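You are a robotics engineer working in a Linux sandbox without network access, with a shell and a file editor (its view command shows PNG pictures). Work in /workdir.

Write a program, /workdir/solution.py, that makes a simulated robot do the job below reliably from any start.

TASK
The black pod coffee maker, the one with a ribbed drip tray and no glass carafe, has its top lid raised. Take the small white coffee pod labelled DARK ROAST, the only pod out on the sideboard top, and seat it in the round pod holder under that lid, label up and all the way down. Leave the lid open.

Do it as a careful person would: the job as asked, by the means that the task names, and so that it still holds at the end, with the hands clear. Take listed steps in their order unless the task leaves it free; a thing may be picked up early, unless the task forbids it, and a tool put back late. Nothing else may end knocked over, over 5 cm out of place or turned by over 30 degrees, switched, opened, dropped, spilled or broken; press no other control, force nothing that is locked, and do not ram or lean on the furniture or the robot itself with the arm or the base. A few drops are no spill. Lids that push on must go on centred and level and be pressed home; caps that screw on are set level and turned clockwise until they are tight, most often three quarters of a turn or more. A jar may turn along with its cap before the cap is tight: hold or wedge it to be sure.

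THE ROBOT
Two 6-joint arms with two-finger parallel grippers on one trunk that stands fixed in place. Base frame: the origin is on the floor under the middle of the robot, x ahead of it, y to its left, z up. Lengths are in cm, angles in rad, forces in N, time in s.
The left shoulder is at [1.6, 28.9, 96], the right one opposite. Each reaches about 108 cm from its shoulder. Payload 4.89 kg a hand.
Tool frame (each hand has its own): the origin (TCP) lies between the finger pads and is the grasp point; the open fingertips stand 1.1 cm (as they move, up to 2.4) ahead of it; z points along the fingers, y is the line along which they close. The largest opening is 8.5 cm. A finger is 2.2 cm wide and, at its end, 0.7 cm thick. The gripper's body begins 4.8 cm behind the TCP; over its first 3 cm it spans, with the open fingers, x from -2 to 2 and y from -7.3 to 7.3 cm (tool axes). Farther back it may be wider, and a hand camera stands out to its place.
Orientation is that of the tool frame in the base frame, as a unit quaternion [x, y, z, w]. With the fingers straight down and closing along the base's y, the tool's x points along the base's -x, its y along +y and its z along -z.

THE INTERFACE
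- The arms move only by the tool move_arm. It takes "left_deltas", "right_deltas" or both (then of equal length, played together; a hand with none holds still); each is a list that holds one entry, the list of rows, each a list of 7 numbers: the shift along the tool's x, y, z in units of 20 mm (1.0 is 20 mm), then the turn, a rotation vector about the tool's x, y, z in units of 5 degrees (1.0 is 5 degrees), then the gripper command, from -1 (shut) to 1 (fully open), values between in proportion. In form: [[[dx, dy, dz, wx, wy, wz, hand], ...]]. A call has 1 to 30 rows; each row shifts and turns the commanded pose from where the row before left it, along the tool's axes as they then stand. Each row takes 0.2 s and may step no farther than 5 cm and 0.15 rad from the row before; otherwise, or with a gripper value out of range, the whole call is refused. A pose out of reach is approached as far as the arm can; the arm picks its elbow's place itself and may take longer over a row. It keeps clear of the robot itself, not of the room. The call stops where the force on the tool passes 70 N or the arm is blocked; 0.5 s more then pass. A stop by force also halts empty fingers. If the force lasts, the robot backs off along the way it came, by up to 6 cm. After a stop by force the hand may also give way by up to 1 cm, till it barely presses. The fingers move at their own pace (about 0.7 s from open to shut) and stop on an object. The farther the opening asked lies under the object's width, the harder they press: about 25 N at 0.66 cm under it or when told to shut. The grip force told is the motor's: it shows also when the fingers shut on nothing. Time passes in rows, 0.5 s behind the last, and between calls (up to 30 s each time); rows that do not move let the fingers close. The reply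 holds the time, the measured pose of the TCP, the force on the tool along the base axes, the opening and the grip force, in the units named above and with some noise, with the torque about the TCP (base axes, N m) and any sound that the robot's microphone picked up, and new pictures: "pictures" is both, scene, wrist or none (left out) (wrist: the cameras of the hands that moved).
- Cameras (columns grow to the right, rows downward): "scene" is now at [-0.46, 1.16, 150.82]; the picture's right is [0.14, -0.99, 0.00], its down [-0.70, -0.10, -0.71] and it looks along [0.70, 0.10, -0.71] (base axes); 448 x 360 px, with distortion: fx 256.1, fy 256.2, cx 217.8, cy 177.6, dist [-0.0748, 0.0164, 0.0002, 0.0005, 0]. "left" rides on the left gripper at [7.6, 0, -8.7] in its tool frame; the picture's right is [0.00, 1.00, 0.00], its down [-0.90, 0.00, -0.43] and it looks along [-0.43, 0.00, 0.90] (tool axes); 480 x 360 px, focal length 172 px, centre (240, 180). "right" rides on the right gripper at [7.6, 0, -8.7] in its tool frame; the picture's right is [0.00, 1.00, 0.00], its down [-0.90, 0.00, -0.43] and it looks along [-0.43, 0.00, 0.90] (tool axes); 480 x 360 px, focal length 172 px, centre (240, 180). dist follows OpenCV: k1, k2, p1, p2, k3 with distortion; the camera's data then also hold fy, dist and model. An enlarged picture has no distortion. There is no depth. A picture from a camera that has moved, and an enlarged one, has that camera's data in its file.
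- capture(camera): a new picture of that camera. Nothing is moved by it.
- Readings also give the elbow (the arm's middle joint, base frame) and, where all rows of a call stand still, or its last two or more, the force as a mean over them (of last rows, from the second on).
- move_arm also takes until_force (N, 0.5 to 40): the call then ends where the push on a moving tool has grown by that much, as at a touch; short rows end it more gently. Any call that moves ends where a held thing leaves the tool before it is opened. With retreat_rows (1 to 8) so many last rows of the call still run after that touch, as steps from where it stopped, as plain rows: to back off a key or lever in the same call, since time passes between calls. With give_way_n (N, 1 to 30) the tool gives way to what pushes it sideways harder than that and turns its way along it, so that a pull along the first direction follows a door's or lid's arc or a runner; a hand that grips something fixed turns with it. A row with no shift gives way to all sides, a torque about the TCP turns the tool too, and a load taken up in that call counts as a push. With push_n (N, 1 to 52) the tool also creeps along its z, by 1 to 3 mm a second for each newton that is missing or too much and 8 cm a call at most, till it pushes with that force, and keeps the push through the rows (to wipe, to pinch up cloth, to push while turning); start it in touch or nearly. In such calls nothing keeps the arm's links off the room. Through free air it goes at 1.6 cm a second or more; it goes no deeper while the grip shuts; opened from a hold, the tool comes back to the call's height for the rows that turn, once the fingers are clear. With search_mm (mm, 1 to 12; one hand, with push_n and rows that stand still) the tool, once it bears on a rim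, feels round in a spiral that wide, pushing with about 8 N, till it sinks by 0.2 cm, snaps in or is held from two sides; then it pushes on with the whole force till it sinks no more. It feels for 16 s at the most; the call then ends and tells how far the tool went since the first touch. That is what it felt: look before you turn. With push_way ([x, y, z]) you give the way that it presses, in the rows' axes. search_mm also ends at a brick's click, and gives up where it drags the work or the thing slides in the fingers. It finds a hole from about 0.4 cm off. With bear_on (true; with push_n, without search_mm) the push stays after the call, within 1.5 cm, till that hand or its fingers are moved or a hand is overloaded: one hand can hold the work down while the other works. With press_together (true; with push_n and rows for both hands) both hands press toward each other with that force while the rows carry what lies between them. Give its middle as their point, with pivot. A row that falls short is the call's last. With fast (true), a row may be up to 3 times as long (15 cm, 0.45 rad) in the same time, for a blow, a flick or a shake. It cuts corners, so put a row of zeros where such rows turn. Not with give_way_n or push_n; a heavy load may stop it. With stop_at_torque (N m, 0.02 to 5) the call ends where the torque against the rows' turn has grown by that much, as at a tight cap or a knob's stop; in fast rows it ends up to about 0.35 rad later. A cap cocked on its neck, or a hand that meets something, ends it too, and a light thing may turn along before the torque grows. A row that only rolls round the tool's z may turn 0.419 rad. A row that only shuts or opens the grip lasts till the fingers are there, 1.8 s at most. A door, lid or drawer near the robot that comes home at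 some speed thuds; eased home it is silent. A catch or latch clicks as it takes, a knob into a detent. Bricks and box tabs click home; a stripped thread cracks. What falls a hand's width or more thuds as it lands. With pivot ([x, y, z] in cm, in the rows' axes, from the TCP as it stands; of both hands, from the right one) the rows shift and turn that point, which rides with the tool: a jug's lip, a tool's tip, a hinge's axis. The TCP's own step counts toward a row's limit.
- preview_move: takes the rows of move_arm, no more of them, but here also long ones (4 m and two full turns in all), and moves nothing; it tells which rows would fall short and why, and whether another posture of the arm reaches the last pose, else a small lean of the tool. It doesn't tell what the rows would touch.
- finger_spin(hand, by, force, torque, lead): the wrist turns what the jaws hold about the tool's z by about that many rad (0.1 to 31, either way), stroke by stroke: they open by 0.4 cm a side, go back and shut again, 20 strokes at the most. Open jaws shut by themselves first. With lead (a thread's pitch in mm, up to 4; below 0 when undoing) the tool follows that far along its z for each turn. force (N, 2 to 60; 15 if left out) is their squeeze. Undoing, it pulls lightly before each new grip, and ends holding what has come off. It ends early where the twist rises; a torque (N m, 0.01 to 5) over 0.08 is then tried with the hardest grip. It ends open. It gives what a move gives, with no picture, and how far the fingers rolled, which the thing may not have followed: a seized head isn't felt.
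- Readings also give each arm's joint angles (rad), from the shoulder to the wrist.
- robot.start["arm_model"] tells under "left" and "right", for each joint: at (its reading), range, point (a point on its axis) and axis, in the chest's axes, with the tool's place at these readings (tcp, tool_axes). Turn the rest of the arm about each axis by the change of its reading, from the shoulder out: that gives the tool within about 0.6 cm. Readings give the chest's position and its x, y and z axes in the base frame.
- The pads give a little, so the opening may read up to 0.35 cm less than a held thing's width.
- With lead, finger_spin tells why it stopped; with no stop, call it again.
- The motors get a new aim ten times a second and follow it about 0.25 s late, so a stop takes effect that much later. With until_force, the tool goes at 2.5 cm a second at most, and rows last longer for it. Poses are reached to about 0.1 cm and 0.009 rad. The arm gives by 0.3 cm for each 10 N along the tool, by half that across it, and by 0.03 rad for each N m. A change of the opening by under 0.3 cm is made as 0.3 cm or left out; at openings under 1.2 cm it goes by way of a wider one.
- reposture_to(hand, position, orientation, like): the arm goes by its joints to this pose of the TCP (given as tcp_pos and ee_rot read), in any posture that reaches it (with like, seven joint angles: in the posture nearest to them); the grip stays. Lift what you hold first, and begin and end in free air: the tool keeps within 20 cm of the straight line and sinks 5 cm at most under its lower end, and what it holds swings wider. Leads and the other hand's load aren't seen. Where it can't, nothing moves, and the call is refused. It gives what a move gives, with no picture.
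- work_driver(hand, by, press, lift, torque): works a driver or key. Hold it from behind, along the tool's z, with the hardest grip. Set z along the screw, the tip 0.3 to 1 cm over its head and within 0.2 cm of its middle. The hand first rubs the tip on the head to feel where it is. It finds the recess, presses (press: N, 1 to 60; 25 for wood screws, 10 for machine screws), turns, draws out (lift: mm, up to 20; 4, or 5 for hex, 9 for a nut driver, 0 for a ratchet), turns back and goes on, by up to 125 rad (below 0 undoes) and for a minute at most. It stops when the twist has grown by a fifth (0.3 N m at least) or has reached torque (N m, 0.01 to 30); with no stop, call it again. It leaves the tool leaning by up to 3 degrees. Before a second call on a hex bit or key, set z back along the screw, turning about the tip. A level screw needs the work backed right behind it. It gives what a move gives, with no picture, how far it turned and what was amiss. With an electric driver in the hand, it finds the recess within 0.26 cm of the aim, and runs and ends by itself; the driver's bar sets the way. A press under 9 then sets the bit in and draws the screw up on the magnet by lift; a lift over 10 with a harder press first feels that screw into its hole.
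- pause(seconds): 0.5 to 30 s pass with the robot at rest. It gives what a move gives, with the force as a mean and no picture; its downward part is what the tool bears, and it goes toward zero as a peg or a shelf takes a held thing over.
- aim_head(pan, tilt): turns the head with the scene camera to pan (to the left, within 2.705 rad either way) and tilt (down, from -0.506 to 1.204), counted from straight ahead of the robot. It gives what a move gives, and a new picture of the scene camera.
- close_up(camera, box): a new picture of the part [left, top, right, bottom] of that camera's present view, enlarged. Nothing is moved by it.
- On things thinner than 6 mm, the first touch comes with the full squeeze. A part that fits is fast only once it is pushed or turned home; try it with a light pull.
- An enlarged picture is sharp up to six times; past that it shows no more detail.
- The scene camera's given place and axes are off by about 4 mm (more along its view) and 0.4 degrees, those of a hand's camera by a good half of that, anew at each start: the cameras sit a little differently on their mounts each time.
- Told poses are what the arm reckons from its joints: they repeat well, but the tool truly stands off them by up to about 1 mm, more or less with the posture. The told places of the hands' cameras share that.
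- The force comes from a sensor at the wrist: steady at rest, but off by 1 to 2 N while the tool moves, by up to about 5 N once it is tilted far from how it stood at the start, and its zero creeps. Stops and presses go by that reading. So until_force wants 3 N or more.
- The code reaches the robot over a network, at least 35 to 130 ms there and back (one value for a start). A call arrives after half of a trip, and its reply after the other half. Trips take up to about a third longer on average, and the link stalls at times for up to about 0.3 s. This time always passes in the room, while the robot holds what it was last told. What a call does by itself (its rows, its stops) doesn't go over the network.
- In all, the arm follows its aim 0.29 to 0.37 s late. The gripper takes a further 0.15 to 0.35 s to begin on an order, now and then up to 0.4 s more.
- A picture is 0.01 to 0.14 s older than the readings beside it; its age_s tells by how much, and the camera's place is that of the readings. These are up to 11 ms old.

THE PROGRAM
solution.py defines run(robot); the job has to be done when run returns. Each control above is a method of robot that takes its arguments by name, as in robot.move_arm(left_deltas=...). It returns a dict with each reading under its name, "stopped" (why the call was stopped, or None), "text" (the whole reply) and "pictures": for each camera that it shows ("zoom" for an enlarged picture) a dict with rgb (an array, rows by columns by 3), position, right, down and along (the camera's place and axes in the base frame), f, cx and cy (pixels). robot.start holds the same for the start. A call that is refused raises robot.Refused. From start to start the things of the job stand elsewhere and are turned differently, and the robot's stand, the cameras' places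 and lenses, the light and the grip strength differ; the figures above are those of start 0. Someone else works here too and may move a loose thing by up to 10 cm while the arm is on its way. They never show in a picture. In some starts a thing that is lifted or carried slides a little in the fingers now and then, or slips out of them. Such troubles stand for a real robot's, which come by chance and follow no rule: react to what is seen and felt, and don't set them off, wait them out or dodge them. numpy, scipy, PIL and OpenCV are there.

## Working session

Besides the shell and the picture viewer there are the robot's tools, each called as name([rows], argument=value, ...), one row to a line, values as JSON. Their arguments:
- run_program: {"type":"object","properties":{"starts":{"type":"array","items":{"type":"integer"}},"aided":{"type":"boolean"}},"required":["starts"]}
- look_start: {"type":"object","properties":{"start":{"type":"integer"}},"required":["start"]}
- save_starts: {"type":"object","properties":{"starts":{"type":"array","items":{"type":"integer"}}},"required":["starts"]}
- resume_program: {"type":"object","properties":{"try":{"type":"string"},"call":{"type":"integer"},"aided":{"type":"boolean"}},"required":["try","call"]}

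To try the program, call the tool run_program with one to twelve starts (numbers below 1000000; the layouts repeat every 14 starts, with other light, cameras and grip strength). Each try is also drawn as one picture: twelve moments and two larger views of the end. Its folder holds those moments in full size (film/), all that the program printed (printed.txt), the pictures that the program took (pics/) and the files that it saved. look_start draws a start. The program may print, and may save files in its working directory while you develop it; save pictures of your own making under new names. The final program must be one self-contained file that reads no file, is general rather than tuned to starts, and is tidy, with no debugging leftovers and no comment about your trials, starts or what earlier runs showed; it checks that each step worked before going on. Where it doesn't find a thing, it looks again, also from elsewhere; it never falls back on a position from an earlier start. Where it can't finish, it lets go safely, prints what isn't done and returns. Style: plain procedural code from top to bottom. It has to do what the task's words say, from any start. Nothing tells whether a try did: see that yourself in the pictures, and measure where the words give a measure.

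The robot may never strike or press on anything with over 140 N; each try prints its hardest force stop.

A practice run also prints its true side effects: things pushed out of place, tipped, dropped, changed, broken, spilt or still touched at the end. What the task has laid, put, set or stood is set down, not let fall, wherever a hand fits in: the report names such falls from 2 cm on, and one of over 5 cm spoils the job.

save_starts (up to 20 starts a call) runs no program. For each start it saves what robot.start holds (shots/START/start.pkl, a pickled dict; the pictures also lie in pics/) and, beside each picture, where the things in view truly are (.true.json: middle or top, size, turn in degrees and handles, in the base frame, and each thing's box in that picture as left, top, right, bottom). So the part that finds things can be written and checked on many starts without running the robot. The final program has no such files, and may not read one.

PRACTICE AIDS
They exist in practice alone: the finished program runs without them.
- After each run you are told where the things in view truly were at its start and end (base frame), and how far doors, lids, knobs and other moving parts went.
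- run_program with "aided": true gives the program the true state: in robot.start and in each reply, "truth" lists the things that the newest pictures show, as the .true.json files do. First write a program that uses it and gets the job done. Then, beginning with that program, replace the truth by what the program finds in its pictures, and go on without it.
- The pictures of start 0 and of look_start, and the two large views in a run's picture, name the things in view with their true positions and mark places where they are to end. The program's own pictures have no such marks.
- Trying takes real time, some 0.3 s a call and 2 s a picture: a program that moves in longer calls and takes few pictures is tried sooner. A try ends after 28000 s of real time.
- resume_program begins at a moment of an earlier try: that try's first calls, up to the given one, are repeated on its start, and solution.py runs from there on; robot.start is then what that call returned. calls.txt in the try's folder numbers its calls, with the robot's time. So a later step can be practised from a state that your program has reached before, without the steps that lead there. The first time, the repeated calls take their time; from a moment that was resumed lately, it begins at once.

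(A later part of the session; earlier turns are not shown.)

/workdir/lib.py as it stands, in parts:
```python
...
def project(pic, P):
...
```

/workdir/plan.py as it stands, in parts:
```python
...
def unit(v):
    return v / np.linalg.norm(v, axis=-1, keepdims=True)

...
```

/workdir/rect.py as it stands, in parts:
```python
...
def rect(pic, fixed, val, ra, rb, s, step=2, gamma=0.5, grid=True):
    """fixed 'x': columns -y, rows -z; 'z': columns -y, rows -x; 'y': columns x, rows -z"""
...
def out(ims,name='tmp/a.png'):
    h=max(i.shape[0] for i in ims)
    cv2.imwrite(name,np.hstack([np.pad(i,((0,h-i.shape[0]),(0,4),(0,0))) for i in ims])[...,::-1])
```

run_program(starts=[41,43,44,46,48,49,51,53,54,50], aided=true)

```text
start 41: the program ran to its end; ended at 51 s after 35 calls; force stops 0; side effects: none; picture: runs/019_start41/film.png
truly, at the start (base frame, cm): coffee pod middle [73.0, -43.1, 72.2], turned 34.0 degrees; cup size dial middle [71.6, 34.0, 91.0], turned to 0.0 degrees (shut 0.0, open 100.0)
truly, at the end (base frame, cm): coffee pod middle [80.1, 22.2, 99.4], turned 72.0 degrees
truly, parts that move: cup size dial turns from 0 (shut) to 100 (open) degrees: 0 at the start, 0 to 0 on the way, 0 at the end; microwave start button slides from 0 (shut) to 2 (open) mm: -0 at the start, -0 to -0 on the way, -0 at the end; microwave stop button slides from 0 (shut) to 2 (open) mm: -0 at the start, -0 to -0 on the way, -0 at the end; microwave time dial turns from 0 (shut) to 330 (open) degrees: 0 at the start, 0 to 0 on the way, 0 at the end; pod coffee maker lid turns from 0 (shut) to 100 (open) degrees: 100 at the start, 100 to 100 on the way, 100 at the end; brew button slides from 0 (shut) to 2 (open) mm: -0 at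 the start, -0 to -0 on the way, -0 at the end; filter basket slides from 0 (shut) to 115 (open) mm: 0 at the start, 0 to 0 on the way, 0 at the end; toaster oven door turns from 0 (shut) to 88 (open) degrees: -0 at the start, -0 to -0 on the way, -0 at the end

start 43: the program ran to its end; ended at 50 s after 35 calls; force stops 0; side effects: none; picture: runs/019_start43/film.png
truly, at the start (base frame, cm): coffee pod middle [66.7, -44.8, 72.2], turned -5.0 degrees
truly, at the end (base frame, cm): coffee pod middle [75.3, 22.2, 99.4], turned 38.0 degrees
truly, parts that move: microwave start button slides from 0 (shut) to 2 (open) mm: -0 at the start, -0 to -0 on the way, -0 at the end; microwave stop button slides from 0 (shut) to 2 (open) mm: -0 at the start, -0 to -0 on the way, -0 at the end; microwave time dial turns from 0 (shut) to 330 (open) degrees: 0 at the start, 0 to 0 on the way, 0 at the end; pod coffee maker lid turns from 0 (shut) to 100 (open) degrees: 100 at the start, 100 to 100 on the way, 100 at the end; cup size dial turns from 0 (shut) to 100 (open) degrees: 0 at the start, 0 to 0 on the way, 0 at the end; brew button slides from 0 (shut) to 2 (open) mm: -0 at the start, -0 to -0 on the way, -0 at the end; filter basket slides from 0 (shut) to 115 (open) mm: 0 at the start, 0 to 0 on the way, 0 at the end; toaster oven door turns from 0 (shut) to 88 (open) degrees: -0 at the start, -0 to -0 on the way, -0 at the end

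start 44: the program ran to its end; ended at 75 s after 53 calls; force stops 0; side effects: none; picture: runs/019_start44/film.png
truly, at the start (base frame, cm): coffee pod middle [64.9, -22.7, 72.2], turned -169.0 degrees; cup size dial middle [61.6, 39.0, 91.0], turned to 0.0 degrees (shut 0.0, open 100.0); microwave start button middle [59.7, 59.4, 120.8], slid to -0.0 (shut 0.0, open 0.2); pod coffee maker lid middle [86.5, 27.0, 112.9], turned to 100.0 degrees (shut 0.0, open 100.0); coffee jar lid middle [65.5, -3.5, 86.6], turned -90.0 degrees; microwave time dial middle [58.8, 61.6, 131.4], turned to 0.0 degrees (shut 0.0, open 330.0); microwave stop button middle [59.7, 63.8, 120.8], slid to -0.0 (shut 0.0, open 0.2); frother lid middle [67.0, 12.5, 86.6], turned -90.0 degrees; brew button middle [62.6, 39.0, 83.0], slid to -0.0 (shut 0.0, open 0.2); spice jar cap middle [64.0, -15.0, 79.3], turned -90.0 degrees; glass baking dish middle [79.0, -48.0, 103.0], turned -90.0 degrees; toaster oven door middle [66.7, -44.6, 86.9], turned to -0.0 degrees (shut 0.0, open 88.0); filter basket middle [83.2, -2.8, 94.6], slid to 0.0 (shut 0.0, open 11.5); pod coffee maker middle [76.5, 31.5, 85.7], turned -90.0 degrees
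truly, at the end (base frame, cm): coffee pod middle [70.2, 27.1, 99.4], turned -126.0 degrees; cup size dial middle [61.6, 39.0, 91.0], turned to 0.0 degrees (shut 0.0, open 100.0); toaster oven door middle [66.7, -44.6, 86.9], turned to -0.0 degrees (shut 0.0, open 88.0)
truly, parts that move: cup size dial turns from 0 (shut) to 100 (open) degrees: 0 at the start, 0 to 0 on the way, 0 at the end; microwave start button slides from 0 (shut) to 2 (open) mm: -0 at the start, -0 to -0 on the way, -0 at the end; pod coffee maker lid turns from 0 (shut) to 100 (open) degrees: 100 at the start, 100 to 100 on the way, 100 at the end; microwave time dial turns from 0 (shut) to 330 (open) degrees: 0 at the start, 0 to 0 on the way, 0 at the end; microwave stop button slides from 0 (shut) to 2 (open) mm: -0 at the start, -0 to -0 on the way, -0 at the end; brew button slides from 0 (shut) to 2 (open) mm: -0 at the start, -0 to -0 on the way, -0 at the end; toaster oven door turns from 0 (shut) to 88 (open) degrees: -0 at the start, -0 to -0 on the way, -0 at the end; filter basket slides from 0 (shut) to 115 (open) mm: 0 at the start, 0 to 0 on the way, 0 at the end

start 46: the program ran to its end; ended at 53 s after 35 calls; force stops 0; side effects: none; picture: runs/019_start46/film.png
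truly, at the start (base frame, cm): coffee pod middle [62.3, -41.3, 72.2], turned -177.0 degrees; glass baking dish middle [79.0, -48.0, 103.0], turned -90.0 degrees
truly, at the end (base frame, cm): coffee pod middle [70.1, 27.1, 99.4], turned -137.0 degrees; toaster oven door middle [66.7, -44.6, 86.9], turned to -0.0 degrees (shut 0.0, open 88.0)
truly, parts that move: microwave start button slides from 0 (shut) to 2 (open) mm: -0 at the start, -0 to -0 on the way, -0 at the end; cup size dial turns from 0 (shut) to 100 (open) degrees: 0 at the start, 0 to 0 on the way, 0 at the end; microwave time dial turns from 0 (shut) to 330 (open) degrees: 0 at the start, 0 to 0 on the way, 0 at the end; microwave stop button slides from 0 (shut) to 2 (open) mm: -0 at the start, -0 to -0 on the way, -0 at the end; pod coffee maker lid turns from 0 (shut) to 100 (open) degrees: 100 at the start, 100 to 100 on the way, 100 at the end; brew button slides from 0 (shut) to 2 (open) mm: -0 at the start, -0 to -0 on the way, -0 at the end; filter basket slides from 0 (shut) to 115 (open) mm: 0 at the start, 0 to 0 on the way, 0 at the end; toaster oven door turns from 0 (shut) to 88 (open) degrees: -0 at the start, -0 to -0 on the way, -0 at the end

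start 48: the program ran to its end; ended at 65 s after 50 calls; force stops 0; side effects: none; picture: runs/019_start48/film.png
truly, at the start (base frame, cm): coffee pod middle [70.9, -21.6, 72.2], turned -171.0 degrees
truly, at the end (base frame, cm): coffee pod middle [75.0, 27.0, 99.4], turned -126.0 degrees; microwave start button middle [64.7, 59.5, 120.8], slid to -0.0 (shut 0.0, open 0.2)
truly, parts that move: microwave start button slides from 0 (shut) to 2 (open) mm: -0 at the start, -0 to -0 on the way, -0 at the end; microwave time dial turns from 0 (shut) to 330 (open) degrees: 0 at the start, 0 to 0 on the way, 0 at the end; microwave stop button slides from 0 (shut) to 2 (open) mm: -0 at the start, -0 to -0 on the way, -0 at the end; pod coffee maker lid turns from 0 (shut) to 100 (open) degrees: 100 at the start, 100 to 100 on the way, 100 at the end; cup size dial turns from 0 (shut) to 100 (open) degrees: 0 at the start, 0 to 0 on the way, 0 at the end; brew button slides from 0 (shut) to 2 (open) mm: -0 at the start, -0 to -0 on the way, -0 at the end; filter basket slides from 0 (shut) to 115 (open) mm: 0 at the start, 0 to 0 on the way, 0 at the end; brew switch turns from 0 (shut) to 50 (open) degrees: -0 at the start, -0 to -0 on the way, -0 at the end

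start 49: the program ran to its end; ended at 66 s after 50 calls; force stops 0; side effects: none; picture: runs/019_start49/film.png
truly, at the start (base frame, cm): coffee pod middle [70.5, -28.4, 72.2], turned 165.0 degrees; coffee jar lid middle [70.5, -8.5, 86.6], turned -90.0 degrees
truly, at the end (base frame, cm): coffee pod middle [74.7, 21.8, 99.4], turned -155.0 degrees
truly, parts that move: microwave start button slides from 0 (shut) to 2 (open) mm: -0 at the start, -0 to -0 on the way, -0 at the end; microwave stop button slides from 0 (shut) to 2 (open) mm: -0 at the start, -0 to -0 on the way, -0 at the end; microwave time dial turns from 0 (shut) to 330 (open) degrees: 0 at the start, 0 to 0 on the way, 0 at the end; pod coffee maker lid turns from 0 (shut) to 100 (open) degrees: 100 at the start, 100 to 100 on the way, 100 at the end; cup size dial turns from 0 (shut) to 100 (open) degrees: 0 at the start, 0 to 0 on the way, 0 at the end; brew button slides from 0 (shut) to 2 (open) mm: -0 at the start, -0 to -0 on the way, -0 at the end; filter basket slides from 0 (shut) to 115 (open) mm: 0 at the start, 0 to 0 on the way, 0 at the end; brew switch turns from 0 (shut) to 50 (open) degrees: -0 at the start, -0 to -0 on the way, -0 at the end

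start 51: the program ran to its end; ended at 69 s after 53 calls; force stops 0; side effects: none; picture: runs/019_start51/film.png
truly, at the start (base frame, cm): coffee pod middle [71.7, -23.4, 72.2], turned 132.0 degrees
truly, at the end (base frame, cm): coffee pod middle [75.6, 27.2, 99.4], turned -177.0 degrees
truly, parts that move: microwave start button slides from 0 (shut) to 2 (open) mm: -0 at the start, -0 to -0 on the way, -0 at the end; microwave time dial turns from 0 (shut) to 330 (open) degrees: 0 at the start, 0 to 0 on the way, 0 at the end; microwave stop button slides from 0 (shut) to 2 (open) mm: -0 at the start, -0 to -0 on the way, -0 at the end; pod coffee maker lid turns from 0 (shut) to 100 (open) degrees: 100 at the start, 100 to 100 on the way, 100 at the end; cup size dial turns from 0 (shut) to 100 (open) degrees: 0 at the start, 0 to 0 on the way, 0 at the end; brew button slides from 0 (shut) to 2 (open) mm: -0 at the start, -0 to -0 on the way, -0 at the end; filter basket slides from 0 (shut) to 115 (open) mm: 0 at the start, 0 to 0 on the way, 0 at the end; brew switch turns from 0 (shut) to 50 (open) degrees: -0 at the start, -0 to -0 on the way, -0 at the end

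start 53: the program ran to its end; ended at 75 s after 53 calls; force stops 0; side effects: none; picture: runs/019_start53/film.png
truly, at the start (base frame, cm): coffee pod middle [72.9, -22.0, 72.2], turned -171.0 degrees; microwave start button middle [64.7, 59.4, 120.8], slid to -0.0 (shut 0.0, open 0.2)
truly, at the end (base frame, cm): coffee pod middle [75.3, 27.3, 99.4], turned -128.0 degrees
truly, parts that move: microwave start button slides from 0 (shut) to 2 (open) mm: -0 at the start, -0 to -0 on the way, -0 at the end; microwave time dial turns from 0 (shut) to 330 (open) degrees: 0 at the start, 0 to 0 on the way, 0 at the end; microwave stop button slides from 0 (shut) to 2 (open) mm: -0 at the start, -0 to -0 on the way, -0 at the end; pod coffee maker lid turns from 0 (shut) to 100 (open) degrees: 100 at the start, 100 to 100 on the way, 100 at the end; cup size dial turns from 0 (shut) to 100 (open) degrees: 0 at the start, 0 to 0 on the way, 0 at the end; brew button slides from 0 (shut) to 2 (open) mm: -0 at the start, -0 to -0 on the way, -0 at the end; filter basket slides from 0 (shut) to 115 (open) mm: 0 at the start, 0 to 0 on the way, 0 at the end; brew switch turns from 0 (shut) to 50 (open) degrees: -0 at the start, -0 to -0 on the way, -0 at the end

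start 54: the program ran to its end; ended at 49 s after 35 calls; force stops 0; side effects: none; picture: runs/019_start54/film.png
truly, at the start (base frame, cm): coffee pod middle [68.1, -35.0, 72.2], turned -44.0 degrees; microwave start button middle [64.7, 54.4, 120.8], slid to -0.0 (shut 0.0, open 0.2); cup size dial middle [66.6, 34.0, 91.0], turned to 0.0 degrees (shut 0.0, open 100.0); microwave time dial middle [63.8, 56.6, 131.4], turned to 0.0 degrees (shut 0.0, open 330.0)
truly, at the end (base frame, cm): coffee pod middle [75.3, 22.3, 99.4], turned -1.0 degrees
truly, parts that move: microwave start button slides from 0 (shut) to 2 (open) mm: -0 at the start, -0 to -0 on the way, -0 at the end; cup size dial turns from 0 (shut) to 100 (open) degrees: 0 at the start, 0 to 0 on the way, 0 at the end; microwave time dial turns from 0 (shut) to 330 (open) degrees: 0 at the start, 0 to 0 on the way, 0 at the end; microwave stop button slides from 0 (shut) to 2 (open) mm: -0 at the start, -0 to -0 on the way, -0 at the end; pod coffee maker lid turns from 0 (shut) to 100 (open) degrees: 100 at the start, 100 to 100 on the way, 100 at the end; brew button slides from 0 (shut) to 2 (open) mm: -0 at the start, -0 to -0 on the way, -0 at the end; filter basket slides from 0 (shut) to 115 (open) mm: 0 at the start, 0 to 0 on the way, 0 at the end; brew switch turns from 0 (shut) to 50 (open) degrees: -0 at the start, -0 to -0 on the way, -0 at the end

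start 50: the program ran to its end; ended at 49 s after 35 calls; force stops 0; side effects: none; picture: runs/019_start50/film.png
truly, at the start (base frame, cm): coffee pod middle [67.1, -22.4, 72.2], turned 30.0 degrees; cup size dial middle [66.6, 44.0, 91.0], turned to 0.0 degrees (shut 0.0, open 100.0); microwave start button middle [64.7, 64.5, 120.8], slid to -0.0 (shut 0.0, open 0.2); frother lid middle [72.0, 17.5, 86.6], turned -90.0 degrees; pod coffee maker lid middle [91.5, 32.0, 112.9], turned to 100.0 degrees (shut 0.0, open 100.0)
truly, at the end (base frame, cm): coffee pod middle [75.3, 32.2, 99.4], turned 70.0 degrees
truly, parts that move: cup size dial turns from 0 (shut) to 100 (open) degrees: 0 at the start, 0 to 0 on the way, 0 at the end; microwave start button slides from 0 (shut) to 2 (open) mm: -0 at the start, -0 to -0 on the way, -0 at the end; pod coffee maker lid turns from 0 (shut) to 100 (open) degrees: 100 at the start, 100 to 100 on the way, 100 at the end; microwave time dial turns from 0 (shut) to 330 (open) degrees: 0 at the start, 0 to 0 on the way, 0 at the end; microwave stop button slides from 0 (shut) to 2 (open) mm: -0 at the start, -0 to -0 on the way, -0 at the end; brew button slides from 0 (shut) to 2 (open) mm: -0 at the start, -0 to -0 on the way, -0 at the end; filter basket slides from 0 (shut) to 115 (open) mm: 0 at the start, 0 to 0 on the way, 0 at the end; brew switch turns from 0 (shut) to 50 (open) degrees: -0 at the start, -0 to -0 on the way, -0 at the end
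```

```bash
cd /workdir && cat > ds.py <<'E'
import glob,pickle,numpy as np,cv2
RUNS=sorted(glob.glob('/workdir/runs/014_*')+glob.glob('/workdir/runs/019_*'))
def load(run,tag=''): return [dict(pickle.load(open(f,'rb')),name=f) for f in sorted(glob.glob(f'{run}/d*_{tag}*.pkl'))]
def sheet(ims,cols,name='/workdir/tmp/a.png',gamma=1,scale=1):
    ims=[cv2.resize((255*(i/255)**gamma).astype(np.uint8),None,fx=scale,fy=scale,interpolation=cv2.INTER_CUBIC) for i in ims]
    h=max(i.shape[0] for i in ims); w=max(i.shape[1] for i in ims)
    ims=[np.pad(i,((0,h-i.shape[0]),(0,w-i.shape[1]),(0,0))) for i in ims]
    ims+= [ims[0]*0]*(-len(ims)%cols)
    cv2.imwrite(name,np.vstack([np.hstack(ims[i:i+cols]) for i in range(0,len(ims),cols)])[...,::-1])
E
python3 -c "
from ds import *
print([(r.split('/')[-1], int(load(r,'tile')[1]['rgb'].mean()), int(load(r,'holder')[1]['rgb'].mean())) for r in RUNS])
p=load(RUNS[0],'tile')[0]; print({k:(v if k!='rgb' else v.shape) for k,v in p.items()})
sheet([p['rgb'] for r in (RUNS[0],RUNS[5],RUNS[8]) for p in load(r,'tile')[::-1][::-1]],3,gamma=0.7)
"
```

```text
[('014_start0', 74, 71), ('014_start11', 72, 59), ('014_start2', 70, 65), ('014_start9', 69, 66), ('019_start41', 67, 68), ('019_start43', 75, 71), ('019_start44', 63, 55), ('019_start46', 77, 65), ('019_start48', 75, 56), ('019_start49', 69, 54), ('019_start50', 75, 65), ('019_start51', 74, 62), ('019_start53', 77, 65), ('019_start54', 70, 65)]
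{'position': array([6.000e-02, 0.000e+00, 1.517e+02]), 'right': array([ 0., -1.,  0.]), 'down': array([-0.6292,  0.    , -0.7773]), 'along': array([ 0.7773,  0.    , -0.6292]), 'f': 643.6, 'cx': 507.7, 'cy': 180.8, 'age_s': 0.052, 'rgb': (358, 448, 3), 'pod': {'name': 'coffee pod', 'centre': [73.5, -30.1, 72.2], 'size': [5.0, 5.0, 4.4], 'yaw': 30.0, 'tilt': 0, 'foot_top_z': [70.0, 74.4]}, 'H': array([ 80. ,  32. , 101.4]), 'tcp': (array([ 27.92, -48.  , 119.96]), array([[-9.999980e-01, -1.999996e-06,  1.999996e-03],
       [ 1.999996e-06,  9.999980e-01,  1.999996e-03],
       [-1.999996e-03,  1.999996e-03, -9.999960e-01]])), 'gap': 8.51, 'name': '/workdir/runs/014_start0/d02_tile.pkl'}
```

View /workdir/tmp/a.png

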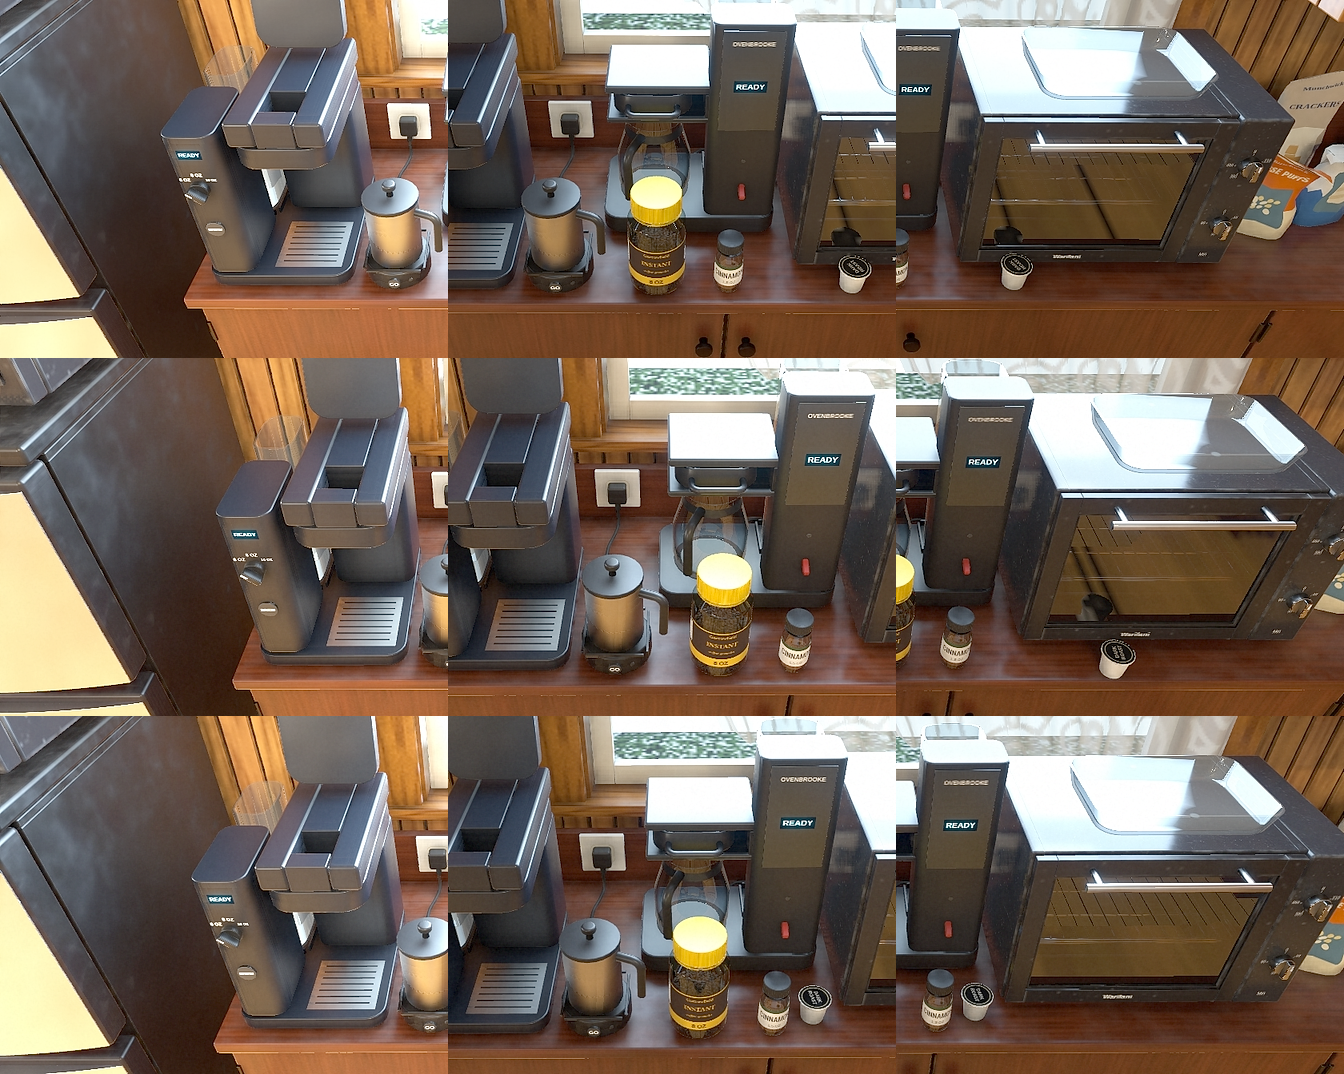

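```bash
cd /workdir && python3 -c "
from ds import *
a=load(RUNS[11]); print([p['name'].split('_')[-1] for p in a])
sheet([p['rgb'] for p in a[6:]][:20],4,gamma=0.8)
"
```

```text
['scene.pkl', 'tile.pkl', 'tile.pkl', 'tile.pkl', 'holder.pkl', 'holder.pkl', 'over.pkl', 'over.pkl', 'near6.pkl', 'near6.pkl', 'near3.pkl', 'near0.pkl', 'held.pkl', 'held.pkl', 'near6.pkl', 'near6.pkl', 'near3.pkl', 'near0.pkl', 'held.pkl', 'hover.pkl', 'low.pkl', 'seated.pkl', 'seated.pkl']
```

View /workdir/tmp/a.png

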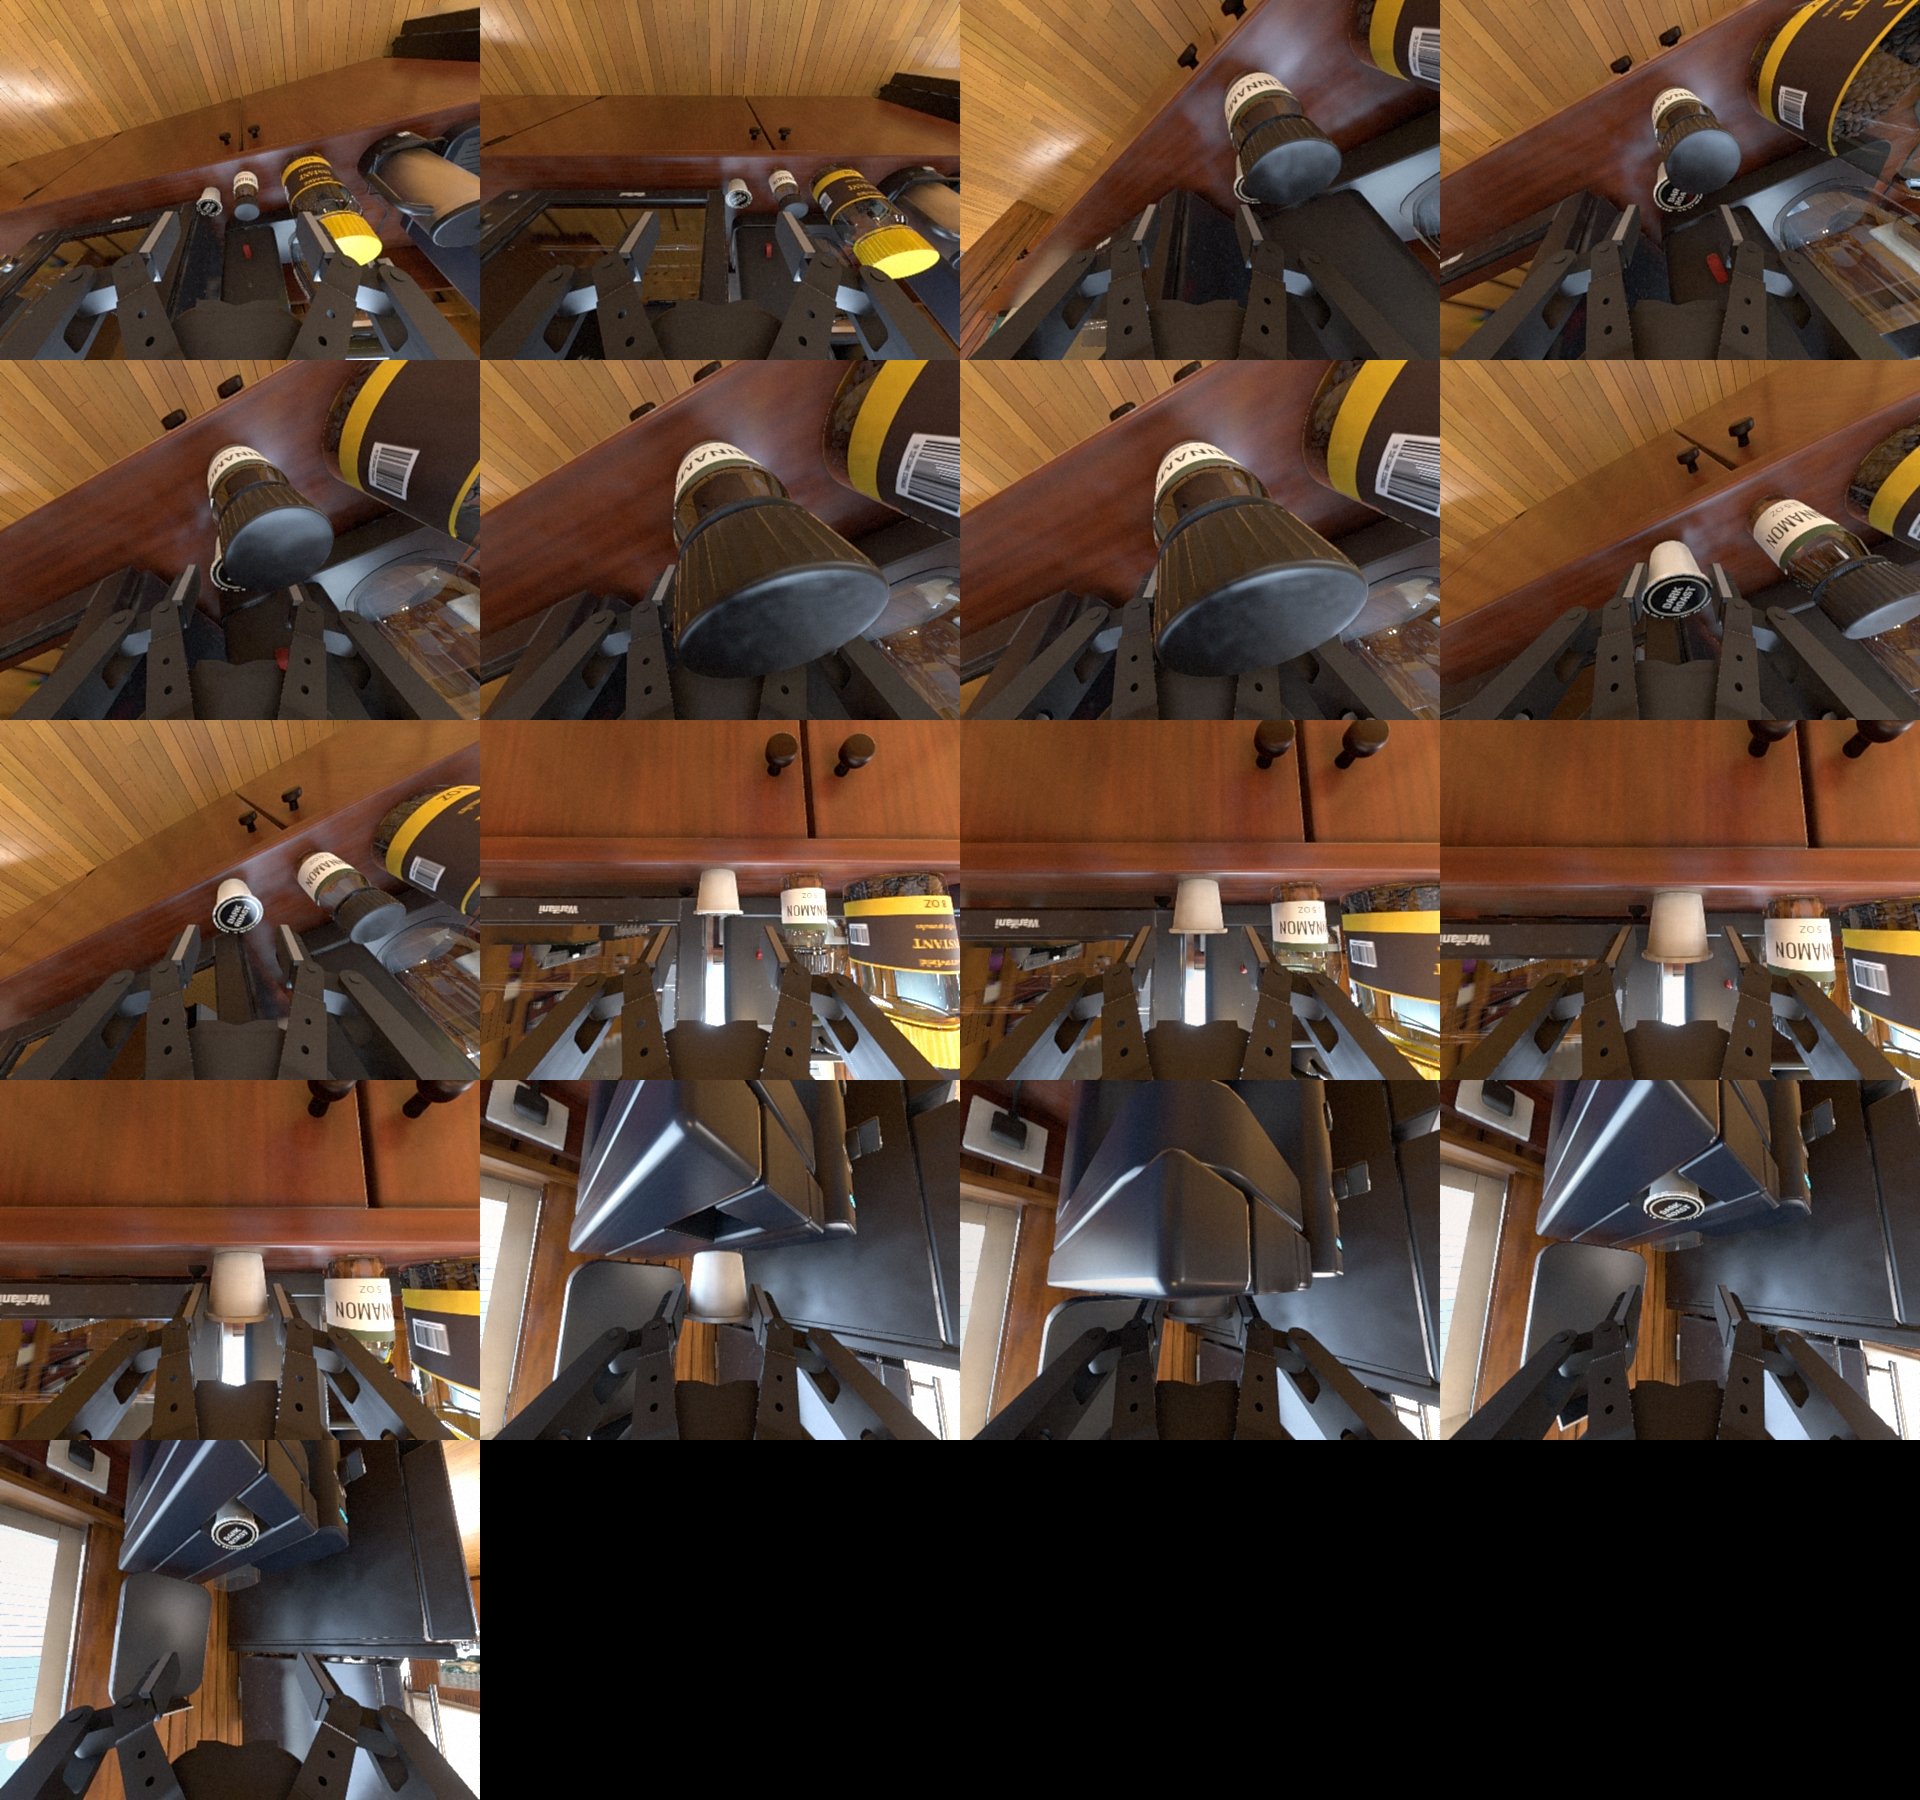

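```bash
cd /workdir && python3 - <<'E'
from ds import *
from rect import *
a=load(RUNS[11]); p=a[13]; c=np.array(p['pod']['centre']); print(c,p['pod']['tilt'],p['position'])
q=load(RUNS[1])[9]; d=np.array(q['pod']['centre'])
h=a[19]; 
def sh(p,c): return dict(p,position=p['position']-c)
b=a[17]; e=np.array(b['pod']['centre'])
out([rect(sh(p,c),'z',2.2,(3.5,-3.5),(3.5,-3.5),70,1,0.8),rect(sh(q,d),'z',2.2,(3.5,-3.5),(3.5,-3.5),70,1,0.8),rect(sh(b,e),'x',0,(3.5,-3.5),(3.5,-3.5),70,1,0.8)])
E
```

```text
[ 67.6 -24.6  73.4] 0 [ 58.05 -21.64  82.6 ]
```

View /workdir/tmp/a.png

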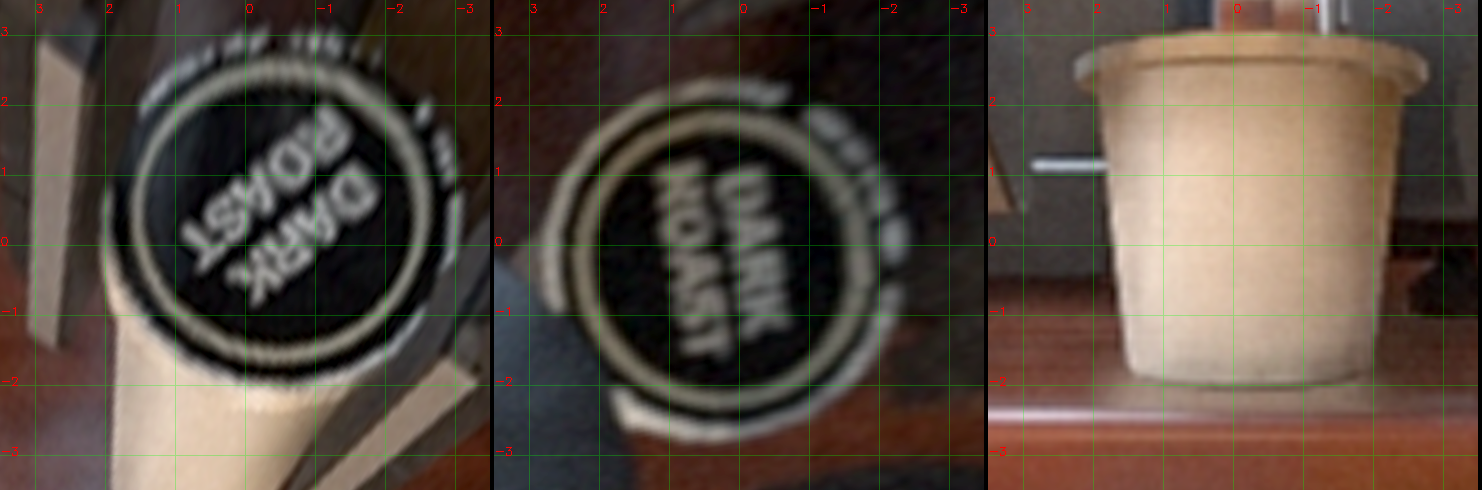

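```bash
cd /workdir && cat > see.py <<'E'
import cv2
from plan import *

def stroke(corners, sign=0, step=0.5):
    """Edge samples (point, tangent, sign) along a polyline. Sign 1: the left side is the brighter."""
    corners = np.array(corners, float)
    rows = []
    for a, b in zip(corners, corners[1:]):
        n = max(1, round(np.linalg.norm(b - a) / step))
        rows += [[*(a + (b - a) * (i + 0.5) / n), *unit(b - a), sign] for i in range(n)]
    return np.array(rows)

def arc(radius, z, first, last, sign=0, step=0.5):
    a = np.radians(np.linspace(first, last, 2 + int(np.radians(last - first) * radius / step)))
    return stroke(np.column_stack([radius * np.cos(a), radius * np.sin(a), z + 0 * a]), sign, 1e3)

def outline(x, y, z, sign=0, step=0.5):
    """A rectangle; two of x, y and z are ranges."""
    order = iter(([0, 1, 1, 0, 0], [0, 0, 1, 1, 0]))
    return stroke(np.column_stack([np.take(c, next(order)) if np.ndim(c) else [c] * 5 for c in (x, y, z)]), sign, step)

def mirrored(edges):
    return np.vstack([edges, edges * [1, -1, 1, 1, -1, 1, -1]])

def camera_axes(picture):
    return np.column_stack([picture["right"], picture["down"], picture["along"]])

def edge_map(picture, blur):
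    if blur not in picture:
        rgb = picture["rgb"].astype(np.float32)
        level = np.log(cv2.GaussianBlur(0.5 * rgb.min(axis=2) + 0.5 * rgb.mean(axis=2), (0, 0), blur) + 12)
        gx, gy = (cv2.Sobel(level, cv2.CV_32F, *d) * blur / 8 for d in ((1, 0), (0, 1)))
        size = np.sqrt(gx ** 2 + gy ** 2 + 0.08 ** 2)
        gx, gy = gx / size, gy / size
        lines = cv2.GaussianBlur(np.dstack([gx ** 2 - gy ** 2, 2 * gx * gy]), (0, 0), blur)
        picture[blur] = np.dstack([gx, gy, lines]) * picture.get("free", np.float32(1))
    return picture[blur]

def match(picture, edges, origins, axes, blur):
    """How well the picture's edges agree with a model, for each of its places; about 0 for none, 1 at best."""
    camera = camera_axes(picture)
    turn = (np.swapaxes(axes, -1, -2) @ camera).astype(np.float32)
    edges = edges.astype(np.float32)
    x, y, z = np.moveaxis(((origins - picture["position"]) @ camera).astype(np.float32)[:, None] + edges[:, :3] @ turn, -1, 0)
    tx, ty, tz = np.moveaxis(edges[:, 3:6] @ turn, -1, 0)
    z = np.maximum(z, 0.1)
    x, y = x / z, y / z
    nx, ny = ty - y * tz, x * tz - tx
    length = np.hypot(nx, ny) + 1e-6
    nx, ny = nx / length, ny / length
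    f = picture["f"]
    g = cv2.remap(edge_map(picture, blur), f * x + picture["cx"] - 0.5, f * y + picture["cy"] - 0.5, cv2.INTER_LINEAR)
    signed = edges[:, 6] * (nx * g[..., 0] + ny * g[..., 1])
    either = (nx ** 2 - ny ** 2) * g[..., 2] + 2 * nx * ny * g[..., 3]
    return np.where(edges[:, 6] == 0, either, signed).mean(axis=1)
E
cat >> ds.py <<'E'
def draw(pic, edges, origin, axes=np.eye(3), s=3, gamma=0.6, crop=None, im=None):
    from lib import project
    if im is None: im=cv2.resize((255*(pic['rgb']/255)**gamma).astype(np.uint8),None,fx=s,fy=s,interpolation=cv2.INTER_CUBIC)
    P=origin+edges[:,:3]@axes.T; T=edges[:,3:6]@axes.T
    a=project(pic,P)*s; t=project(pic,P+0.01*T)*s-a; t/=np.linalg.norm(t,axis=1)[:,None]+1e-9
    for p,d,g in zip(a,t,edges[:,6]):
        if not np.isfinite(p).all() or np.abs(p).max()>1e4: continue
        cv2.circle(im,tuple(int(v) for v in p),1,(0,255,0) if g==0 else (255,0,0),-1)
        if g: cv2.line(im,tuple(int(v) for v in p),tuple(int(v) for v in p+4*g*np.array([d[1],-d[0]])),(255,255,0),1)
    if crop is not None:
        ok=(a[:,0]>0)&(a[:,1]>0)&(a[:,0]<im.shape[1])&(a[:,1]<im.shape[0])
        lo=np.maximum(a[ok].min(0)-crop,0).astype(int); hi=(a[ok].max(0)+crop).astype(int); im=im[lo[1]:hi[1],lo[0]:hi[0]]
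    return im
E
python3 - <<'E'
from ds import *
from see import *
F=mirrored(np.vstack([outline(1.1,(4.25,4.95),(-2.65,1.1),0,.25),stroke([[1.1,4.25,1.1],[-1.1,4.25,1.1],[-1.1,4.25,-2.65],[1.1,4.25,-2.65]],0,.25)]))
ims=[]
for r,k in ((0,4),(11,6),(5,5)):
    p=load(RUNS[r])[k]; im=draw(p,F,*p['tcp'],s=4); ims.append(im[190*4:360*4,90*4:390*4])
sheet(ims,1,scale=0.9)
E
```

```text
(no output)
```

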